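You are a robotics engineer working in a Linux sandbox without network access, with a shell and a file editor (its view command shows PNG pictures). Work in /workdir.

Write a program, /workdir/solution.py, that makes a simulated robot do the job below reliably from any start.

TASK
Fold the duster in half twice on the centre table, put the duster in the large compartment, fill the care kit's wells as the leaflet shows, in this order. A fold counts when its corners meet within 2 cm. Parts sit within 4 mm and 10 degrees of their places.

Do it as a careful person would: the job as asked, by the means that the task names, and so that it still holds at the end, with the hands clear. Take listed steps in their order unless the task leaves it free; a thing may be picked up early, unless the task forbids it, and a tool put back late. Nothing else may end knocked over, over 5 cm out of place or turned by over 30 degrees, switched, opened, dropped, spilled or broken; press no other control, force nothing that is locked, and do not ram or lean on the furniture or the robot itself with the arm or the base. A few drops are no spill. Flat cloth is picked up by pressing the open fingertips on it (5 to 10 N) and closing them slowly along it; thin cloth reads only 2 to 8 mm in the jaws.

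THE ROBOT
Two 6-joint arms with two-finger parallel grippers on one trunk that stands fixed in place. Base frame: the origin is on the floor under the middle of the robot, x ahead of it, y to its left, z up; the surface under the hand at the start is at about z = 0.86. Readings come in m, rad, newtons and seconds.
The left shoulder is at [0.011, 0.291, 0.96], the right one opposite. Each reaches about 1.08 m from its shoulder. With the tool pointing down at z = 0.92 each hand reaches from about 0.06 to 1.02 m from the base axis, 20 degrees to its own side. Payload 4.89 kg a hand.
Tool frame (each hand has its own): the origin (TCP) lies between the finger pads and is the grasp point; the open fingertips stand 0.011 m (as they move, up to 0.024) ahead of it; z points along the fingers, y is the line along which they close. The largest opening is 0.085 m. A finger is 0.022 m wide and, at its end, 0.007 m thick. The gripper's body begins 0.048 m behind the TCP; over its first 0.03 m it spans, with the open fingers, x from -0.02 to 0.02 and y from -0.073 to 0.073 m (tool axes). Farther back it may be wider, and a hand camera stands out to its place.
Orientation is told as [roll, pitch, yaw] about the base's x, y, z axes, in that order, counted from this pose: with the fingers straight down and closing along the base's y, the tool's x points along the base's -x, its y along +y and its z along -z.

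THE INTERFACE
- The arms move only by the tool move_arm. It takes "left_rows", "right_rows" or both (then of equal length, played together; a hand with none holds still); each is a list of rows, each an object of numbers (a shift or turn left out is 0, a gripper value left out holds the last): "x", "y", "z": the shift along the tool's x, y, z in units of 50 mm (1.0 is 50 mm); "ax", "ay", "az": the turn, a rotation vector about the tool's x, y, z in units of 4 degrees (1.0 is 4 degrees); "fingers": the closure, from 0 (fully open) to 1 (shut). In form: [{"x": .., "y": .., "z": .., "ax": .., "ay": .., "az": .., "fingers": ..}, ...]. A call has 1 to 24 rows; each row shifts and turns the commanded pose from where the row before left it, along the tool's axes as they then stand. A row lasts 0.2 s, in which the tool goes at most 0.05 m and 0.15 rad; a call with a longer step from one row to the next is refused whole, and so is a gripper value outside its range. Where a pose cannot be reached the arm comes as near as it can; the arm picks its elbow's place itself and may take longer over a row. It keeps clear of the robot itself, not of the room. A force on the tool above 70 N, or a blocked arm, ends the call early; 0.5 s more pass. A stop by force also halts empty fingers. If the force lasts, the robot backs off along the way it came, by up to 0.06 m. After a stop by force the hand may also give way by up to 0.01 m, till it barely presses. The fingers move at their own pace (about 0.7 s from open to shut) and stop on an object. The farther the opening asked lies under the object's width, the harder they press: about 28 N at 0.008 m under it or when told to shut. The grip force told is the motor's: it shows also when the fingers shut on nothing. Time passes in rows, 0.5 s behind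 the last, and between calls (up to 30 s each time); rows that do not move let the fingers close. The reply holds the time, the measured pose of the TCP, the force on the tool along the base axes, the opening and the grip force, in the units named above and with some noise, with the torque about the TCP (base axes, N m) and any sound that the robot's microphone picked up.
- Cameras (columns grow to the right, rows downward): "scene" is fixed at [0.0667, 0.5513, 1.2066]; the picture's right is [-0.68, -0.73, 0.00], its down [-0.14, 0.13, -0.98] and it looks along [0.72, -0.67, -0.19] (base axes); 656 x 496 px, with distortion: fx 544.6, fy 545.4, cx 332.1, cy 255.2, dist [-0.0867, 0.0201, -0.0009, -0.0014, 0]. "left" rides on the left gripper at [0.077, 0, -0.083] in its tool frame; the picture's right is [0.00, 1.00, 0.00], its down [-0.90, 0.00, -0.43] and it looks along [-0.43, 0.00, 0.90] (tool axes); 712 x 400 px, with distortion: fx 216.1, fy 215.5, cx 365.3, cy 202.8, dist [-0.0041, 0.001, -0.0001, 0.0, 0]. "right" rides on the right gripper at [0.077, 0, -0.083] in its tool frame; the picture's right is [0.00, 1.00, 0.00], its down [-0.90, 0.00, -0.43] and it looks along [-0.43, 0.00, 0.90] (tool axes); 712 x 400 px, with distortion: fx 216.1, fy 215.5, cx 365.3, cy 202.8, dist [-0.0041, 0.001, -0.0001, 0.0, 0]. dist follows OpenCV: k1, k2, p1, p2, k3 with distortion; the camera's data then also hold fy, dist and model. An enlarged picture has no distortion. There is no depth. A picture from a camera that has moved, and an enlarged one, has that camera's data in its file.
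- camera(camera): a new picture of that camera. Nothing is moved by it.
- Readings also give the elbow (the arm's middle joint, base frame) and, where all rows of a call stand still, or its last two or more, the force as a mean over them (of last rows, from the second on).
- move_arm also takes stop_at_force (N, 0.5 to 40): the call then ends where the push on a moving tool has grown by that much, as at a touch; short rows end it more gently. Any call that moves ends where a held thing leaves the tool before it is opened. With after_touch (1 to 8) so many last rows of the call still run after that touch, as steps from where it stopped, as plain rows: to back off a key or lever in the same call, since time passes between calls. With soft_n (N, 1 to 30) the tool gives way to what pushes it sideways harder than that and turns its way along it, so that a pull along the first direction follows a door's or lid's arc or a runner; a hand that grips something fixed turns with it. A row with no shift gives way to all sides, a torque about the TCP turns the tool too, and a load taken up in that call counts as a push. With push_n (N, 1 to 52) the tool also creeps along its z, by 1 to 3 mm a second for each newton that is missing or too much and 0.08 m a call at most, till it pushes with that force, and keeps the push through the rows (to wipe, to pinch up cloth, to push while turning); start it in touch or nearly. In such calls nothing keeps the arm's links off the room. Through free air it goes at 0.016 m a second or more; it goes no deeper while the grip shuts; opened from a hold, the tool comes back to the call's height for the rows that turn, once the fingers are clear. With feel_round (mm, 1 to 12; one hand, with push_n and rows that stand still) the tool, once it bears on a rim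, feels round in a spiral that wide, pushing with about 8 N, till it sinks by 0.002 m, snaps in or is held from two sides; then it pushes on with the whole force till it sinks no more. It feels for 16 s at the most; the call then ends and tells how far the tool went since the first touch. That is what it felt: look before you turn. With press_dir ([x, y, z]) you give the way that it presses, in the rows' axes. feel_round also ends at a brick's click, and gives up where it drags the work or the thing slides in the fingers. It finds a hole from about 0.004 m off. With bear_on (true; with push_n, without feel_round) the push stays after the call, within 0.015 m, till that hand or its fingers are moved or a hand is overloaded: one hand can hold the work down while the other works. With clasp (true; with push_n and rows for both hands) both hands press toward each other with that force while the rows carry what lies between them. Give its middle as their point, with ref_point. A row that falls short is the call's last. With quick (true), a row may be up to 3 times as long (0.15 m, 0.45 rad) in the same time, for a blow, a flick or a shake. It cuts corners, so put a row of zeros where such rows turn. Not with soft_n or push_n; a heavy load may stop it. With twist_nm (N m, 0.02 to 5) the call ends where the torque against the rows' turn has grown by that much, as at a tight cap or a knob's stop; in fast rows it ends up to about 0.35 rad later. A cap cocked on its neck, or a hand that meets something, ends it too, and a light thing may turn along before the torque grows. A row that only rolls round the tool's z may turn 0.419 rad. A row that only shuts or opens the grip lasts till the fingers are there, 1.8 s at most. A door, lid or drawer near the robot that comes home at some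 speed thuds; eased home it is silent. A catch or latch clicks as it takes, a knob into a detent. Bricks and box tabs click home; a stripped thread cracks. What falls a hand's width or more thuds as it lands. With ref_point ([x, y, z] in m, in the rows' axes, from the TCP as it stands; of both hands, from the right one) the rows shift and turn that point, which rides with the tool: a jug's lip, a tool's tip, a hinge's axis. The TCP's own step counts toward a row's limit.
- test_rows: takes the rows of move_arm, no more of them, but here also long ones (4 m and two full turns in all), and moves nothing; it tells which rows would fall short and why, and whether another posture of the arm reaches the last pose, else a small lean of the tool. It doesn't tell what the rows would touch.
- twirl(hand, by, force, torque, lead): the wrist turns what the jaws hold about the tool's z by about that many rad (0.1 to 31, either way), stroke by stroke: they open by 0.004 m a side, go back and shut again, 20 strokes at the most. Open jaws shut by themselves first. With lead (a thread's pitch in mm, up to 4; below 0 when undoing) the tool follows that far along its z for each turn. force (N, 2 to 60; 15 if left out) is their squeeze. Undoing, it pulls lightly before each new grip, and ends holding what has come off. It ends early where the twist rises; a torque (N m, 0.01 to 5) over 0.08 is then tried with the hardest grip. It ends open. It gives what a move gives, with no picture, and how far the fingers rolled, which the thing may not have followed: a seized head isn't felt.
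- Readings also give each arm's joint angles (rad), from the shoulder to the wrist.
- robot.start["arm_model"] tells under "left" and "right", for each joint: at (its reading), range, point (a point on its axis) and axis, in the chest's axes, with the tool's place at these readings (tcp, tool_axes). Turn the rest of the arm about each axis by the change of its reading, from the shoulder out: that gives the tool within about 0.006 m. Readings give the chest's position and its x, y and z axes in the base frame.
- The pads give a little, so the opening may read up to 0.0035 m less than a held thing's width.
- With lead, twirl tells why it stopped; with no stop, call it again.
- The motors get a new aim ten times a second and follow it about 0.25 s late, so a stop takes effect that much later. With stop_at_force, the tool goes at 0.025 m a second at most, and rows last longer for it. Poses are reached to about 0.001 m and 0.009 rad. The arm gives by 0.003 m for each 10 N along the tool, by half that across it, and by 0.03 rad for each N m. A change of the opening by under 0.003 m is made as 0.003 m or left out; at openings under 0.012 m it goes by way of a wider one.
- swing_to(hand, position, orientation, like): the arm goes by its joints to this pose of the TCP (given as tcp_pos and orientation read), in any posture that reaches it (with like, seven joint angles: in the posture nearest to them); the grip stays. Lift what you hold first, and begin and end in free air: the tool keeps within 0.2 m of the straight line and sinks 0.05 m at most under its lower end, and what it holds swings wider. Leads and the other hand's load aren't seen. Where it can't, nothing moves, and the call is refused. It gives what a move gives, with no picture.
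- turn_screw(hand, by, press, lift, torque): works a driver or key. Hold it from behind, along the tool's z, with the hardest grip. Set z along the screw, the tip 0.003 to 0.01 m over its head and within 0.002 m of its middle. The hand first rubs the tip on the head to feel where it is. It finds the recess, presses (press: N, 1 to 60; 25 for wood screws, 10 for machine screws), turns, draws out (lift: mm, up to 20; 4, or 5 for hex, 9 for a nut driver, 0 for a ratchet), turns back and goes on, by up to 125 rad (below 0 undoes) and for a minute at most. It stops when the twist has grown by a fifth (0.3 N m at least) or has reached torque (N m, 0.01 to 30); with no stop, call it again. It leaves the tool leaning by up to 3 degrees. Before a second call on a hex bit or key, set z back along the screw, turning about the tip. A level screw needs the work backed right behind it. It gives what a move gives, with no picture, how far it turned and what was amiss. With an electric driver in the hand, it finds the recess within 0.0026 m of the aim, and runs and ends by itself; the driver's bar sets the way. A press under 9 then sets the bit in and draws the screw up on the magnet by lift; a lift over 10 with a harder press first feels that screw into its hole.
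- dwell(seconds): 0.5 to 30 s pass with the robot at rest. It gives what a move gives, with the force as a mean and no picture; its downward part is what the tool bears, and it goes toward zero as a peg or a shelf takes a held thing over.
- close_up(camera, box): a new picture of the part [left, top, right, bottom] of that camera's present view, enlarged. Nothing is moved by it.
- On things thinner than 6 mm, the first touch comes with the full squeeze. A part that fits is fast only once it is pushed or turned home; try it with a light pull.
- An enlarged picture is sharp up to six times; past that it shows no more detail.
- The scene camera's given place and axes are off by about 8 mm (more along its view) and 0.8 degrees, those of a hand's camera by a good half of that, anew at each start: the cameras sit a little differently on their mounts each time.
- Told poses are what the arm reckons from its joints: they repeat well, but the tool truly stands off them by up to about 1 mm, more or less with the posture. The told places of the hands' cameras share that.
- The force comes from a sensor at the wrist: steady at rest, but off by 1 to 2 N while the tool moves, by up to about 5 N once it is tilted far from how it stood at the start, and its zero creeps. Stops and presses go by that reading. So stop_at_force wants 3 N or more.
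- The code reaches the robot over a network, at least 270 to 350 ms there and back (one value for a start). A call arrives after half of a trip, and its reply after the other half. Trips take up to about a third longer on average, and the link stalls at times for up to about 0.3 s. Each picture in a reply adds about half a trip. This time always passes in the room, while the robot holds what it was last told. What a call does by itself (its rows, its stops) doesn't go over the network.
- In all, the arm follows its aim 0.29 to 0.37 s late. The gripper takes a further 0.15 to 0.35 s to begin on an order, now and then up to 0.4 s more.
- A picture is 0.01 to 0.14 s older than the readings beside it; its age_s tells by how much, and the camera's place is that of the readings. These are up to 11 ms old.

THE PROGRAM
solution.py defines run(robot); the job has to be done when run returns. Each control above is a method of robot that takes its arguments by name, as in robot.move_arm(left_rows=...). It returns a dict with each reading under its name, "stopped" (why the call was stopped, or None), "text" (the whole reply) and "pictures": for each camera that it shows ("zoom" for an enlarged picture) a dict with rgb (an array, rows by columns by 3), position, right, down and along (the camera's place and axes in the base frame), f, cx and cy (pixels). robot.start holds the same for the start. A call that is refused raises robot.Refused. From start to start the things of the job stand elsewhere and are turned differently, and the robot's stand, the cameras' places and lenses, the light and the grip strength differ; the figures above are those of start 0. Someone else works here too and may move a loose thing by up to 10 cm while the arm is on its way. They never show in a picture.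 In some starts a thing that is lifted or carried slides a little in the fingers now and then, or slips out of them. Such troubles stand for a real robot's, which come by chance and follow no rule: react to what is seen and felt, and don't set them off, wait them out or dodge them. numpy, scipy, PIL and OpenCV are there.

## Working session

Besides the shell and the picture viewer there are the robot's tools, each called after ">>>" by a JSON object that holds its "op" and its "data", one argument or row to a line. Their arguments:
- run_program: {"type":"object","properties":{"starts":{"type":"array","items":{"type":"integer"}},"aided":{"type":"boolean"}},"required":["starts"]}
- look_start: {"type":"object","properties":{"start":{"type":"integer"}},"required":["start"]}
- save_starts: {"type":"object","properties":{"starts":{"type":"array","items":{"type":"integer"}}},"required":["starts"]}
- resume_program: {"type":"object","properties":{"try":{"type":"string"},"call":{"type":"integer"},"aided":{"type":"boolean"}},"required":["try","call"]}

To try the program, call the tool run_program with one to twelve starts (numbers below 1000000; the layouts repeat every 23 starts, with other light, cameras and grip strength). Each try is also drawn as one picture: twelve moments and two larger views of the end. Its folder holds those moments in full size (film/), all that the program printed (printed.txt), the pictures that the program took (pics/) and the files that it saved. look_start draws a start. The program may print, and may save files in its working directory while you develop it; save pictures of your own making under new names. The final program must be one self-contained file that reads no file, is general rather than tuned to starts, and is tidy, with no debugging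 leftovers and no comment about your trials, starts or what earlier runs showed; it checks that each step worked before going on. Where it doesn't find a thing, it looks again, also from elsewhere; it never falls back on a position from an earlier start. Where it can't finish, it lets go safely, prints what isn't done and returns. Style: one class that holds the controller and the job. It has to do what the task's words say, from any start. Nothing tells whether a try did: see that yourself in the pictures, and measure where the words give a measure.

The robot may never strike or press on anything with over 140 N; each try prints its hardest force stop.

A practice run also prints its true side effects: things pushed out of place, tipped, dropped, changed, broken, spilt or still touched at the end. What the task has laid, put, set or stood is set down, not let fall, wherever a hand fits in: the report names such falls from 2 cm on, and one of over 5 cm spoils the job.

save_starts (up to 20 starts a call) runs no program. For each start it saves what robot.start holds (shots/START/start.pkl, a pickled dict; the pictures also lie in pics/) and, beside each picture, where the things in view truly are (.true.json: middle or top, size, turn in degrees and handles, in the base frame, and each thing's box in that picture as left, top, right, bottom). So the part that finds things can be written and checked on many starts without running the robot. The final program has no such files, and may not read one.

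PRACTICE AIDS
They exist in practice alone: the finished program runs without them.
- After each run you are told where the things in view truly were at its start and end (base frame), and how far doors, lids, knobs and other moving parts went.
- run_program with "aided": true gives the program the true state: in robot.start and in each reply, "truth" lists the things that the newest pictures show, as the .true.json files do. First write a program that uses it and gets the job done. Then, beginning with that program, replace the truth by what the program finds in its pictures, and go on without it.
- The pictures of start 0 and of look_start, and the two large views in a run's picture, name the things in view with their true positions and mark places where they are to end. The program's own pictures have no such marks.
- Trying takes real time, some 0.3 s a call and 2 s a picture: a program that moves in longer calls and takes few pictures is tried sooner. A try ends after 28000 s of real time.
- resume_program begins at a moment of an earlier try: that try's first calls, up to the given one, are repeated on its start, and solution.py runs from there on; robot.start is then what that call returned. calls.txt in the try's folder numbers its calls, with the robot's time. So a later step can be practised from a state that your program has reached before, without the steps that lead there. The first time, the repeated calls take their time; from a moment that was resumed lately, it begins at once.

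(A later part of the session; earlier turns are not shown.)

```bash
cd /workdir; cat runs/012_start1/log.txt | cut -c1-230; grep -h -A12 Traceback runs/012*/log.txt | head -30; grep -E "TROUBLE|feel|done" runs/012*/log.txt | cut -c1-420
```

```text
  30 case [0.8806, -0.1699, -0.0086] [-0.182, 0.114, -0.224, 0.22] [0.0015, -0.0025, -0.0006, -0.0075, -0.0061, 0.0087] [170.0, 172.0, 176.0]
  77 polish 0.7134 err [1.0, 0.2, 0.0] tilt 0/0
  77 pin tube 0.7544 err [0.4, -0.1, 0.0] tilt 0/0
  77 pick tin 0.8111 err [0.3, -0.3, -1.3] tilt 22/19
  77 brush 0.5454 err [0.6, 1.0, -0.5] tilt 0/0
  77 fret oil 0.6285 err [2.1, -0.4, 0.0] tilt 90/90
  77 slide 0.491 err [0.4, 0.3, 0.0] tilt 0/0
  77 lube stick 0.6814 err [-0.4, 0.1, -0.0] tilt 90/90
  77 wax pot 0.7382 err [0.2, 0.0, 0.0] tilt 90/90
  85 approach fret oil False 0.7016 lean 1.8 foot [-0.0367, 0.0, 0.0082] True 0.7889 err [1.1, -1.7, 0.0] tilt 90/90
  97 took fret oil width 0.0256 force [-0.5, -0.6, 0.3] None
 111 lower stopped in row 4 (right hand): the force on the tool changed by as much as was asked; the commanded pose now lies on the row's line, as far along as the tool got [-0.2207, 0.2995, 0.1673] [-0.2, 0.2, 0.8]
 118 approach fret oil False 0.599 lean 0.9076 foot [-0.0268, 0.0, 0.039] True 0.5687 err [2.6, 0.3, -0.0] tilt 90/90
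 131 took fret oil width 0.0256 force [-0.5, -2.3, 1.2] None
 144 lower None [-0.2, 0.7, -2.8] [-0.3, -3.1, 0.1]
 152 approach fret oil True 0.4451 lean 0.1745 foot [0.0052, 0.0, 0.0526] True 0.5418 err [2.0, 0.1, 0.0] tilt 0/0
 162 took fret oil width 0.0259 force [-0.3, -0.2, 1.0] None
 165 sight fret oil 0.8953 [0.5782, 0.7371] inhand err [1.9, 0.4, -0.1] tilt 0/0
 171 lower None [0.4111, -0.0693, -0.1833] [-0.2, -1.5, 4.0]
 178 sits fret oil 0.4443 [1.0809, 0.5036, 0.0001] err [2.5, -0.0, 0.0] tilt 0/0
 182 approach polish True 0.7078 lean 0.1745 foot [0.008, 0.0, 0.0676] True 0.6471 err [2.2, 0.7, 0.0] tilt 0/0
 194 took polish width 0.0333 force [-0.2, -0.9, 0.1] None
 198 sight polish 0.9706 [-0.1116, 0.0161] inhand err [2.6, -0.5, -0.8] tilt 1/0
 207 lower stopped in row 8 (right hand): the force on the tool changed by as much as was asked; the commanded pose now lies on the row's line, as far along as the tool got [0.1217, -0.0628, -0.1897] [-0.2, -0.6, 1.1]
 214 sits polish 0.3873 [0.8237, 0.3607, -0.0001] err [2.8, -1.2, -0.0] tilt 0/0
 217 approach slide True 0.2442 lean 0.0 foot [0.0, 0.0, 0.0492] True 0.3582 err [2.2, 0.2, 0.0] tilt 0/0
 269 approach slide True 0.2442 lean 0.0 foot [0.0, 0.0, 0.0492] True 0.3629 err [2.1, 0.2, 0.0] tilt 0/0
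 320 approach slide True 0.2442 lean 0.0 foot [0.0, 0.0, 0.0492] True 0.3872 err [2.2, 0.1, 0.0] tilt 0/0
 371 approach slide True 0.2442 lean 0.0 foot [0.0, 0.0, 0.0492] True 0.3658 err [2.1, 0.1, 0.0] tilt 0/0
 422 approach slide True 0.2442 lean 0.0 foot [0.0, 0.0, 0.0492] True 0.3731 err [2.4, 0.3, 0.0] tilt 0/0
 422 TROUBLE the slide could not be seen clearly
 478 approach slide True 0.2442 lean 0.0 foot [0.0, 0.0, 0.0492] True 0.3686 err [2.5, 0.1, 0.0] tilt 0/0
 532 approach slide True 0.2442 lean 0.0 foot [0.0, 0.0, 0.0492] True 0.2861 err [0.4, -0.2, 0.0] tilt 0/0
 583 approach slide True 0.2442 lean 0.0 foot [0.0, 0.0, 0.0492] True 0.3635 err [2.3, 0.1, 0.0] tilt 0/0
 636 approach slide True 0.2442 lean 0.0 foot [0.0, 0.0, 0.0492] True 0.3679 err [2.4, 0.1, 0.0] tilt 0/0
 691 approach slide True 0.2442 lean 0.0 foot [0.0, 0.0, 0.0492] True 0.3835 err [2.3, 0.3, 0.0] tilt 0/0
 691 TROUBLE the slide could not be seen clearly
 748 approach slide True 0.2442 lean 0.0 foot [0.0, 0.0, 0.0492] True 0.3888 err [2.3, 0.3, 0.0] tilt 0/0
 803 approach slide True 0.2442 lean 0.0 foot [0.0, 0.0, 0.0492] True 0.377 err [2.1, 0.3, 0.0] tilt 0/0
 855 approach slide True 0.2442 lean 0.0 foot [0.0, 0.0, 0.0492] True 0.3668 err [2.3, 0.2, 0.0] tilt 0/0
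 907 approach slide True 0.2442 lean 0.0 foot [0.0, 0.0, 0.0492] True 0.2665 err [-0.3, -0.7, 0.0] tilt 0/0
 960 approach slide True 0.2442 lean 0.0 foot [0.0, 0.0, 0.0492] True 0.3778 err [2.4, 0.1, 0.0] tilt 0/0
 960 TROUBLE the slide could not be seen clearly
1016 approach slide True 0.2442 lean 0.0 foot [0.0, 0.0, 0.0492] True 0.369 err [2.4, 0.1, 0.0] tilt 0/0
1069 approach slide True 0.2442 lean 0.0 foot [0.0, 0.0, 0.0492] True 0.3646 err [2.0, 0.1, 0.0] tilt 0/0
1121 approach slide True 0.2442 lean 0.0 foot [0.0, 0.0, 0.0492] True 0.3646 err [2.5, 0.3, 0.0] tilt 0/0
1174 approach slide True 0.2442 lean 0.0 foot [0.0, 0.0, 0.0492] True 0.2815 err [0.1, -0.8, 0.0] tilt 0/0
1225 approach slide True 0.2442 lean 0.0 foot [0.0, 0.0, 0.0492] True 0.3417 err [2.2, 0.3, 0.0] tilt 0/0
1225 TROUBLE the slide could not be seen clearly
1279 approach slide True 0.2442 lean 0.0 foot [0.0, 0.0, 0.0492] True 0.3132 err [1.9, 0.1, 0.0] tilt 0/0
1332 approach slide True 0.2442 lean 0.0 foot [0.0, 0.0, 0.0492] True 0.3635 err [2.2, 0.2, 0.0] tilt 0/0
1385 approach slide True 0.2442 lean 0.0 foot [0.0, 0.0, 0.0492] True 0.3536 err [2.0, 0.2, 0.0] tilt 0/0
1439 approach slide True 0.2442 lean 0.0 foot [0.0, 0.0, 0.0492] True 0.3849 err [2.4, 0.4, 0.0] tilt 0/0
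1493 approach slide True 0.2442 lean 0.0 foot [0.0, 0.0, 0.0492] True 0.3749 err [2.3, 0.2, 0.0] tilt 0/0
1493 TROUBLE the slide could not be seen clearly
1550 approach slide True 0.2442 lean 0.0 foot [0.0, 0.0, 0.0492] True 0.3902 err [2.3, 0.2, 0.0] tilt 0/0
1601 approach slide True 0.2442 lean 0.0 foot [0.0, 0.0, 0.0492] True 0.2708 err [0.5, -0.3, 0.0] tilt 0/0
1654 approach slide True 0.2442 lean 0.0 foot [0.0, 0.0, 0.0492] True 0.2578 err [0.4, -0.6, 0.0] tilt 0/0
1707 approach slide True 0.2442 lean 0.0 foot [0.0, 0.0, 0.0492] True 0.3811 err [2.4, 0.3, 0.0] tilt 0/0
1762 approach slide True 0.2442 lean 0.0 foot [0.0, 0.0, 0.0492] True 0.3298 err [1.0, -0.4, 0.0] tilt 0/0
1762 TROUBLE the slide could not be seen clearly
1818 approach slide True 0.2442 lean 0.0 foot [0.0, 0.0, 0.0492] True 0.3825 err [2.5, 0.1, 0.0] tilt 0/0
1873 approach slide True 0.2442 lean 0.0 foot [0.0, 0.0, 0.0492] True 0.3687 err [2.4, 0.4, 0.0] tilt 0/0
1927 approach slide True 0.2442 lean 0.0 foot [0.0, 0.0, 0.0492] True 0.354 err [2.1, 0.1, 0.0] tilt 0/0
1979 approach slide True 0.2442 lean 0.0 foot [0.0, 0.0, 0.0492] True 0.2628 err [0.1, -0.6, 0.0] tilt 0/0
2033 approach slide True 0.2442 lean 0.0 foot [0.0, 0.0, 0.0492] True 0.298 err [0.5, -0.6, 0.0] tilt 0/0
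2033 TROUBLE the slide could not be seen clearly
2089 approach slide True 0.2442 lean 0.0 foot [0.0, 0.0, 0.0492] True 0.3017 err [-0.0, -0.9, 0.0] tilt 0/0
2142 approach slide True 0.2442 lean 0.0 foot [0.0, 0.0, 0.0492] True 0.2984 err [1.6, 0.1, 0.0] tilt 0/0
2194 approach slide True 0.2442 lean 0.0 foot [0.0, 0.0, 0.0492] True 0.2666 err [0.5, -0.1, 0.0] tilt 0/0
2248 approach slide True 0.2442 lean 0.0 foot [0.0, 0.0, 0.0492] True 0.3662 err [2.2, 0.1, 0.0] tilt 0/0
2302 approach slide True 0.2442 lean 0.0 foot [0.0, 0.0, 0.0492] True 0.3223 err [1.7, -0.1, 0.0] tilt 0/0
2302 TROUBLE the slide could not be seen clearly
2308 approach brush True 0.1995 lean 0.0 foot [0.0, 0.0, 0.0495] True 0.5717 err [1.0, 0.1, -0.5] tilt 0/0
2322 took brush width 0.0221 force [-0.2, -0.5, 0.3] None
2326 sight brush 0.9884 [0.3599, -0.1533] inhand err [0.5, -0.1, -0.3] tilt 0/0
2335 lower stopped in row 8 (right hand): the force on the tool changed by as much as was asked; the commanded pose now lies on the row's line, as far along as the tool got [0.1667, -0.8333, -0.0995] [-0.5, -0.2, 1.6]
2342 sits brush 0.1308 [1.7, -1.3, 0.0] err [2.7, -0.4, -0.5] tilt 0/0
2342 TROUBLE the brush does not sit in its well
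2394 TROUBLE the brush was not found
2454 TROUBLE the brush was not found
2514 TROUBLE the brush was not found
2576 TROUBLE the brush was not found
2634 TROUBLE the brush was not found
2693 TROUBLE the brush was not found
2751 TROUBLE the brush was not found
2765 approach lube stick False 0.8323 lean 0.7854 foot [-0.0099, 0.0, 0.0335] True 0.6735 err [3.8, 0.1, -0.0] tilt 90/90
2774 took lube stick width 0.0176 force [-0.1, -3.7, 1.9] None
2787 lower None [-0.4, 1.0, -3.3] [-0.3, -1.1, -0.4]
2795 approach lube stick True 0.3652 lean 0.0 foot [0.0, 0.0, 0.0496] True 0.6673 err [1.6, -0.5, -0.0] tilt 0/0
2805 took lube stick width 0.0179 force [0.1, -0.7, 0.8] None
2808 sight lube stick 1.0 [0.7878, -0.2178] inhand err [1.8, -0.7, -0.5] tilt 1/0
2818 lower stopped in row 7 (right hand): the force on the tool changed by as much as was asked; the commanded pose now lies on the row's line, as far along as the tool got [-0.0869, -0.7817, -0.0006] [0.8, -0.4, 2.0]
2824 sits lube stick 0.549 [0.0685, -0.6636, -0.0] err [1.5, -0.4, -0.0] tilt 0/0
2826 approach pin tube True 0.2421 lean 0.0 foot [0.0, 0.0, 0.0494] True 0.8649 err [2.0, 0.2, 0.0] tilt 0/0
2839 took pin tube width 0.0221 force [0.3, -0.6, 0.4] None
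2842 sight pin tube 0.9355 [0.0288, -0.5543] inhand err [1.7, -0.4, 0.1] tilt 0/0
2851 lower stopped in row 6 (right hand): the force on the tool changed by as much as was asked; the commanded pose now lies on the row's line, as far along as the tool got [0.0, -0.8, 12.0] [0.5, -0.9, 0.6]
2870 feel time_s: 2870.4
left_tcp_pos: [0.4501, 0.3594, 1.1707]
left_orientation: [0.0, 0.002, -0.005]
left_contact_force: [0.9, 0.3, 0.2]
left_mean force: [0.89, 0.45, 0.1]
left_wrist_torque: [-0.07, 0.1, -0.02]
left_grip_width: 0.0851
left_grip_force: 0.2
left_joint angles: [-0.192, -0.281, 0.0, 1.738, 1.45 [-1.7, 2.4, -0.1]
2872 lower stopped in row 1 (right hand): the force on the tool changed by as much as was asked; the commanded pose now lies on the row's line, as far along as the tool got [-1.2, 2.7, 0.1] [0.5, -0.6, 1.0]
2878 sits pin tube 0.5819 [-1.2, 2.0, 0.0] err [1.7, -0.7, 0.0] tilt 0/0
2883 approach wax pot False 0.4268 lean 0.7854 foot [0.0099, 0.0, 0.0275] True 0.9901 err [0.5, -1.1, 0.0] tilt 90/90
2894 took wax pot width 0.0291 force [0.4, -3.8, 0.4] None
2907 lower stopped in row 4 (right hand): the force on the tool changed by as much as was asked; the commanded pose now lies on the row's line, as far along as the tool got [1.0622, 0.4653, 0.9517] [0.3, -3.6, 2.3]
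2914 approach wax pot True 0.8818 lean 0.0 foot [0.0, 0.0, 0.0446] True 0.6224 err [1.1, -0.8, -0.0] tilt 0/0
2926 took wax pot width 0.0296 force [0.1, -0.9, 0.1] None
2929 sight wax pot 0.8378 [-1.8, 2.5] inhand err [1.4, 0.0, -0.1] tilt 0/0
2937 lower stopped in row 8 (right hand): the force on the tool changed by as much as was asked; the commanded pose now lies on the row's line, as far along as the tool got [0.3667, 0.4085, -0.2004] [-0.2, -1.1, 1.2]
2944 sits wax pot 0.585 [-1.4, 2.7, 0.0] err [1.0, -0.6, 0.0] tilt 0/0
2946 approach pick tin True 1.1935 lean 0.0 foot [0.0, 0.0, 0.0441] True 0.7878 err [2.6, -0.5, -0.7] tilt 22/23
2958 took pick tin width 0.036 force [0.0, -2.4, 1.4] None
2962 sight pick tin 0.75 [-2.1, 2.3] inhand err [1.5, 0.8, -1.4] tilt 0/0
2968 lower stopped in row 6 (right hand): the force on the tool changed by as much as was asked; the commanded pose now lies on the row's line, as far along as the tool got [0.0, 0.5, 10.9] [0.6, 0.0, -0.3]
2975 feel time_s: 2974.8
left_tcp_pos: [0.4503, 0.3595, 1.1706]
left_orientation: [0.0, 0.002, -0.005]
left_contact_force: [1.4, -0.2, 0.3]
left_mean force: [1.5, -0.35, 0.39]
left_wrist_torque: [0.02, 0.18, -0.02]
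left_grip_width: 0.0851
left_grip_force: 0.1
left_joint angles: [-0.192, -0.281, 0.0, 1.738, 1. [1.5, 2.5, -1.0]
2976 lower None [1.5, 2.6, -1.1] [-0.3, -1.1, 4.6]
2983 sits pick tin 0.4675 [-0.0, 3.8, -0.0] err [1.9, 0.5, -0.0] tilt 0/0
2983 TROUBLE the pick tin does not sit in its well
3046 approach pick tin True 1.3021 lean 0.0 foot [0.0, 0.0, 0.0441] True 0.393 err [3.2, -3.5, 12.3] tilt 0/31
3108 approach pick tin True 1.488 lean 0.0 foot [0.0, 0.0, 0.0441] True 0.4804 err [2.8, -6.0, 9.5] tilt 0/40
3111 approach pick tin True 1.7 lean 0.0 foot [0.0, 0.0, 0.0441] True 0.474 err [-1.1, 1.0, 11.8] tilt 0/40
3113 approach pick tin True 1.5 lean 0.0 foot [0.0, 0.0, 0.0441] True 0.5608 err [-3.4, 3.5, 12.0] tilt 0/47
3126 took pick tin width 0.024 force [-4.3, 0.9, 5.5] None
3126 TROUBLE the pick tin is not in the fingers
3189 approach pick tin True 1.3337 lean 0.0 foot [0.0, 0.0, 0.0441] True 0.34 err [-2.7, -7.1, 15.1] tilt 0/37
3252 approach pick tin True 1.3267 lean 0.0 foot [0.0, 0.0, 0.0441] True 0.431 err [1.5, -6.1, 20.1] tilt 0/25
3312 approach pick tin True 1.3335 lean 0.0 foot [0.0, 0.0, 0.0441] True 0.3247 err [-3.9, -7.2, 17.1] tilt 0/32
3372 approach pick tin True 1.3335 lean 0.0 foot [0.0, 0.0, 0.0441] True 0.3156 err [-4.4, -7.9, 17.4] tilt 0/36
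3432 approach pick tin True 1.3331 lean 0.0 foot [0.0, 0.0, 0.0441] True 0.3458 err [-3.4, -6.3, 15.2] tilt 0/34
3432 TROUBLE the pick tin could not be seen clearly
3495 approach pick tin True 1.1774 lean 0.0 foot [0.0, 0.0, 0.0441] True 0.3448 err [-0.6, 0.2, 15.0] tilt 0/0
3558 approach pick tin True 1.3247 lean 0.0 foot [0.0, 0.0, 0.0441] True 0.4424 err [0.7, -5.9, 20.2] tilt 0/25
3617 approach pick tin True 1.3335 lean 0.0 foot [0.0, 0.0, 0.0441] True 0.3273 err [-1.3, -6.1, 15.0] tilt 0/32
3680 approach pick tin True 1.3239 lean 0.0 foot [0.0, 0.0, 0.0441] True 0.4737 err [1.1, -6.5, 21.1] tilt 0/26
3692 took pick tin width 0.0259 force [-0.1, -2.6, 0.6] None
3692 TROUBLE the pick tin is not in the fingers
3754 approach pick tin True 1.3333 lean 0.0 foot [0.0, 0.0, 0.0441] True 0.3207 err [-4.5, -9.3, 18.0] tilt 0/37
3813 approach pick tin True 1.3435 lean 0.0 foot [0.0, 0.0, 0.0441] True 0.3816 err [-0.0, -5.6, 17.8] tilt 0/29
3870 approach pick tin True 1.3339 lean 0.0 foot [0.0, 0.0, 0.0441] True 0.3255 err [-2.8, -7.7, 17.4] tilt 0/35
3931 approach pick tin True 1.3238 lean 0.0 foot [0.0, 0.0, 0.0441] True 0.4582 err [0.4, -6.3, 21.2] tilt 0/27
3944 took pick tin width 0.0264 force [-0.1, -2.6, 1.2] None
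3944 TROUBLE the pick tin is not in the fingers
4004 approach pick tin True 1.3441 lean 0.0 foot [0.0, 0.0, 0.0441] True 0.3956 err [-0.1, -5.9, 18.0] tilt 0/30
4064 approach pick tin True 1.3246 lean 0.0 foot [0.0, 0.0, 0.0441] True 0.4577 err [1.4, -6.3, 20.9] tilt 0/25
4075 took pick tin width 0.0259 force [0.5, -2.6, 0.9] None
4075 TROUBLE the pick tin is not in the fingers
4139 approach pick tin True 1.3239 lean 0.0 foot [0.0, 0.0, 0.0441] True 0.4667 err [0.7, -6.3, 21.4] tilt 0/26
4150 took pick tin width 0.0259 force [-0.2, -2.8, 1.0] None
4150 TROUBLE the pick tin is not in the fingers
4213 approach pick tin True 1.6 lean 0.0 foot [0.0, 0.0, 0.0441] True 0.318 err [2.4, -5.2, 7.2] tilt 0/26
4270 approach pick tin True 1.3335 lean 0.0 foot [0.0, 0.0, 0.0441] True 0.3301 err [-2.2, -7.1, 16.2] tilt 0/34
4326 approach pick tin True 1.3336 lean 0.0 foot [0.0, 0.0, 0.0441] True 0.3683 err [-3.6, -7.1, 15.8] tilt 0/36
4382 approach pick tin True 1.3333 lean 0.0 foot [0.0, 0.0, 0.0441] True 0.3731 err [-3.4, -6.5, 15.4] tilt 0/35
4442 approach pick tin True 1.3335 lean 0.0 foot [0.0, 0.0, 0.0441] True 0.3151 err [-3.2, -7.2, 16.0] tilt 0/35
4442 TROUBLE the pick tin could not be seen clearly
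4448 done {'lube stick', 'polish', 'wax pot', 'fret oil', 'pin tube'} 3641.2
runs/012_start0/log.txt: 212 TROUBLE the fret oil could not be seen clearly
runs/012_start0/log.txt: 325 TROUBLE the fret oil could not be seen clearly
runs/012_start0/log.txt: 577 TROUBLE the polish could not be seen clearly
runs/012_start0/log.txt: 720 TROUBLE the polish could not be seen clearly
runs/012_start0/log.txt: 825 TROUBLE the polish could not be seen clearly
runs/012_start0/log.txt: 924 TROUBLE the polish could not be seen clearly
runs/012_start0/log.txt:1024 TROUBLE the polish could not be seen clearly
runs/012_start0/log.txt:1130 TROUBLE the polish could not be seen clearly
runs/012_start0/log.txt:1234 TROUBLE the polish could not be seen clearly
runs/012_start0/log.txt:1336 TROUBLE the polish could not be seen clearly
runs/012_start0/log.txt:1484 TROUBLE the brush could not be seen clearly
runs/012_start0/log.txt:1621 TROUBLE the brush could not be seen clearly
runs/012_start0/log.txt:1762 TROUBLE the brush could not be seen clearly
runs/012_start0/log.txt:1978 TROUBLE the brush could not be seen clearly
runs/012_start0/log.txt:2155 TROUBLE the brush could not be seen clearly
runs/012_start0/log.txt:2330 TROUBLE the brush could not be seen clearly
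runs/012_start0/log.txt:2471 TROUBLE the brush could not be seen clearly
runs/012_start0/log.txt:2575 TROUBLE the brush could not be seen clearly
runs/012_start0/log.txt:2718 TROUBLE the wells are not where they were
runs/012_start0/log.txt:2814 feel time_s: 2814.0
runs/012_start0/log.txt:2814 TROUBLE the pick tin does not go into its well
runs/012_start0/log.txt:3124 TROUBLE the pick tin could not be seen clearly
runs/012_start0/log.txt:3409 TROUBLE the pick tin could not be seen clearly
runs/012_start0/log.txt:3678 TROUBLE the pick tin could not be seen clearly
runs/012_start0/log.txt:3945 TROUBLE the pick tin could not be seen clearly
runs/012_start0/log.txt:4206 TROUBLE the pick tin could not be seen clearly
runs/012_start0/log.txt:4213 done {'slide', 'lube stick', 'wax pot', 'pin tube', 'fret oil'} 3681.9
runs/012_start1/log.txt: 422 TROUBLE the slide could not be seen clearly
runs/012_start1/log.txt: 691 TROUBLE the slide could not be seen clearly
runs/012_start1/log.txt: 960 TROUBLE the slide could not be seen clearly
runs/012_start1/log.txt:1225 TROUBLE the slide could not be seen clearly
runs/012_start1/log.txt:1493 TROUBLE the slide could not be seen clearly
runs/012_start1/log.txt:1762 TROUBLE the slide could not be seen clearly
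runs/012_start1/log.txt:2033 TROUBLE the slide could not be seen clearly
runs/012_start1/log.txt:2302 TROUBLE the slide could not be seen clearly
runs/012_start1/log.txt:2342 TROUBLE the brush does not sit in its well
runs/012_start1/log.txt:2394 TROUBLE the brush was not found
runs/012_start1/log.txt:2454 TROUBLE the brush was not found
runs/012_start1/log.txt:2514 TROUBLE the brush was not found
runs/012_start1/log.txt:2576 TROUBLE the brush was not found
runs/012_start1/log.txt:2634 TROUBLE the brush was not found
runs/012_start1/log.txt:2693 TROUBLE the brush was not found
runs/012_start1/log.txt:2751 TROUBLE the brush was not found
runs/012_start1/log.txt:2870 feel time_s: 2870.4
runs/012_start1/log.txt:2975 feel time_s: 2974.8
runs/012_start1/log.txt:2983 TROUBLE the pick tin does not sit in its well
runs/012_start1/log.txt:3126 TROUBLE the pick tin is not in the fingers
runs/012_start1/log.txt:3432 TROUBLE the pick tin could not be seen clearly
runs/012_start1/log.txt:3692 TROUBLE the pick tin is not in the fingers
runs/012_start1/log.txt:3944 TROUBLE the pick tin is not in the fingers
runs/012_start1/log.txt:4075 TROUBLE the pick tin is not in the fingers
runs/012_start1/log.txt:4150 TROUBLE the pick tin is not in the fingers
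runs/012_start1/log.txt:4442 TROUBLE the pick tin could not be seen clearly
runs/012_start1/log.txt:4448 done {'lube stick', 'polish', 'wax pot', 'fret oil', 'pin tube'} 3641.2
runs/012_start22/log.txt: 135 feel time_s: 134.8
runs/012_start22/log.txt: 135 TROUBLE the fret oil does not go into its well
runs/012_start22/log.txt: 194 TROUBLE the fret oil was not found
runs/012_start22/log.txt: 320 TROUBLE the fret oil was not found
runs/012_start22/log.txt: 628 TROUBLE the fret oil was not found
runs/012_start22/log.txt: 686 TROUBLE the fret oil was not found
runs/012_start22/log.txt: 809 TROUBLE the fret oil was not found
runs/012_start22/log.txt: 989 TROUBLE the fret oil was not found
runs/012_start22/log.txt:1239 TROUBLE the fret oil was not found
runs/012_start22/log.txt:1552 TROUBLE the brush does not sit in its well
runs/012_start22/log.txt:1607 TROUBLE the brush was not found
runs/012_start22/log.txt:1668 TROUBLE the brush was not found
runs/012_start22/log.txt:1730 TROUBLE the brush was not found
runs/012_start22/log.txt:1796 TROUBLE the brush was not found
runs/012_start22/log.txt:1860 TROUBLE the brush was not found
runs/012_start22/log.txt:1923 TROUBLE the brush was not found
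runs/012_start22/log.txt:1980 TROUBLE the arm was stopped: stopped in row 11 (right hand): the held thing left the tool; the commanded pose is now the measured one
runs/012_start22/log.txt:2314 TROUBLE the lube stick could not be seen clearly
runs/012_start22/log.txt:2668 TROUBLE the lube stick could not be seen clearly
runs/012_start22/log.txt:3021 TROUBLE the lube stick could not be seen clearly
runs/012_start22/log.txt:3368 TROUBLE the lube stick could not be seen clearly
runs/012_start22/log.txt:3712 TROUBLE the lube stick could not be seen clearly
runs/012_start22/log.txt:4051 TROUBLE the lube stick could not be seen clearly
runs/012_start22/log.txt:4161 feel time_s: 4161.3
runs/012_start22/log.txt:4161 TROUBLE the pick tin does not go into its well
runs/012_start22/log.txt:4302 TROUBLE the fingers met something above the pick tin
runs/012_start22/log.txt:4542 feel time_s: 4541.8
runs/012_start22/log.txt:4542 TROUBLE the pick tin does not go into its well
runs/012_start22/log.txt:4650 TROUBLE the fingers met something above the pick tin
runs/012_start22/log.txt:4725 TROUBLE the wells are not where they were
runs/012_start22/log.txt:4735 done {'wax pot', 'slide', 'pin tube', 'polish'} 4214.0
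runs/012_start6/log.txt: 143 TROUBLE the fret oil could not be seen clearly
runs/012_start6/log.txt: 267 TROUBLE the fret oil could not be seen clearly
runs/012_start6/log.txt: 387 TROUBLE the fret oil could not be seen clearly
runs/012_start6/log.txt: 501 TROUBLE the fret oil could not be seen clearly
runs/012_start6/log.txt: 615 TROUBLE the fret oil could not be seen clearly
runs/012_start6/log.txt: 728 TROUBLE the fret oil could not be seen clearly
runs/012_start6/log.txt: 839 TROUBLE the fret oil could not be seen clearly
runs/012_start6/log.txt: 956 TROUBLE the fret oil could not be seen clearly
runs/012_start6/log.txt:1119 TROUBLE the brush does not sit in its well
runs/012_start6/log.txt:1169 TROUBLE the brush was not found
runs/012_start6/log.txt:1224 TROUBLE the brush was not found
runs/012_start6/log.txt:1280 TROUBLE the brush was not found
runs/012_start6/log.txt:1336 TROUBLE the brush was not found
runs/012_start6/log.txt:1391 TROUBLE the brush was not found
runs/012_start6/log.txt:1446 TROUBLE the brush was not found
runs/012_start6/log.txt:1502 TROUBLE the brush was not found
runs/012_start6/log.txt:1738 TROUBLE the lube stick could not be seen clearly
runs/012_start6/log.txt:2023 TROUBLE the lube stick could not be seen clearly
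runs/012_start6/log.txt:2308 TROUBLE the lube stick could not be seen clearly
runs/012_start6/log.txt:2593 TROUBLE the lube stick could not be seen clearly
runs/012_start6/log.txt:2879 TROUBLE the lube stick could not be seen clearly
runs/012_start6/log.txt:3182 TROUBLE the lube stick could not be seen clearly
runs/012_start6/log.txt:3476 TROUBLE the lube stick could not be seen clearly
runs/012_start6/log.txt:3762 TROUBLE the lube stick could not be seen clearly
runs/012_start6/log.txt:3967 TROUBLE the wells are not where they were
runs/012_start6/log.txt:4255 TROUBLE the pick tin could not be seen clearly
runs/012_start6/log.txt:4542 TROUBLE the pick tin could not be seen clearly
runs/012_start6/log.txt:4837 TROUBLE the pick tin could not be seen clearly
runs/012_start6/log.txt:5111 TROUBLE the pick tin could not be seen clearly
runs/012_start6/log.txt:5395 TROUBLE the pick tin could not be seen clearly
runs/012_start6/log.txt:5709 feel time_s: 5708.9
runs/012_start6/log.txt:5720 done {'polish', 'slide', 'pin tube', 'wax pot', 'pick tin'} 4814.6
```

```bash
cd /workdir; ls; wc -l src/*
```

```text
base.py
ds.py
e1.py
e2.py
e3.py
e4.py
e5.py
e6.py
e7.py
e8.py
fake.py
mk.sh
mont.py
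pics
pl.py
runs
shots
solution.py
src
start0
t1.py
t2.py
t3.py
t4.py
t5.py
t6.py
t7.py
tmp
tr.py
v
w1.py
w2.py
w2h.py
w3.py
w4.py
   65 src/00_head.py
  138 src/10_util.py
  256 src/20_motion.py
  356 src/30_camera.py
  272 src/40_parts.py
   25 src/dbg.py
 1112 total
```

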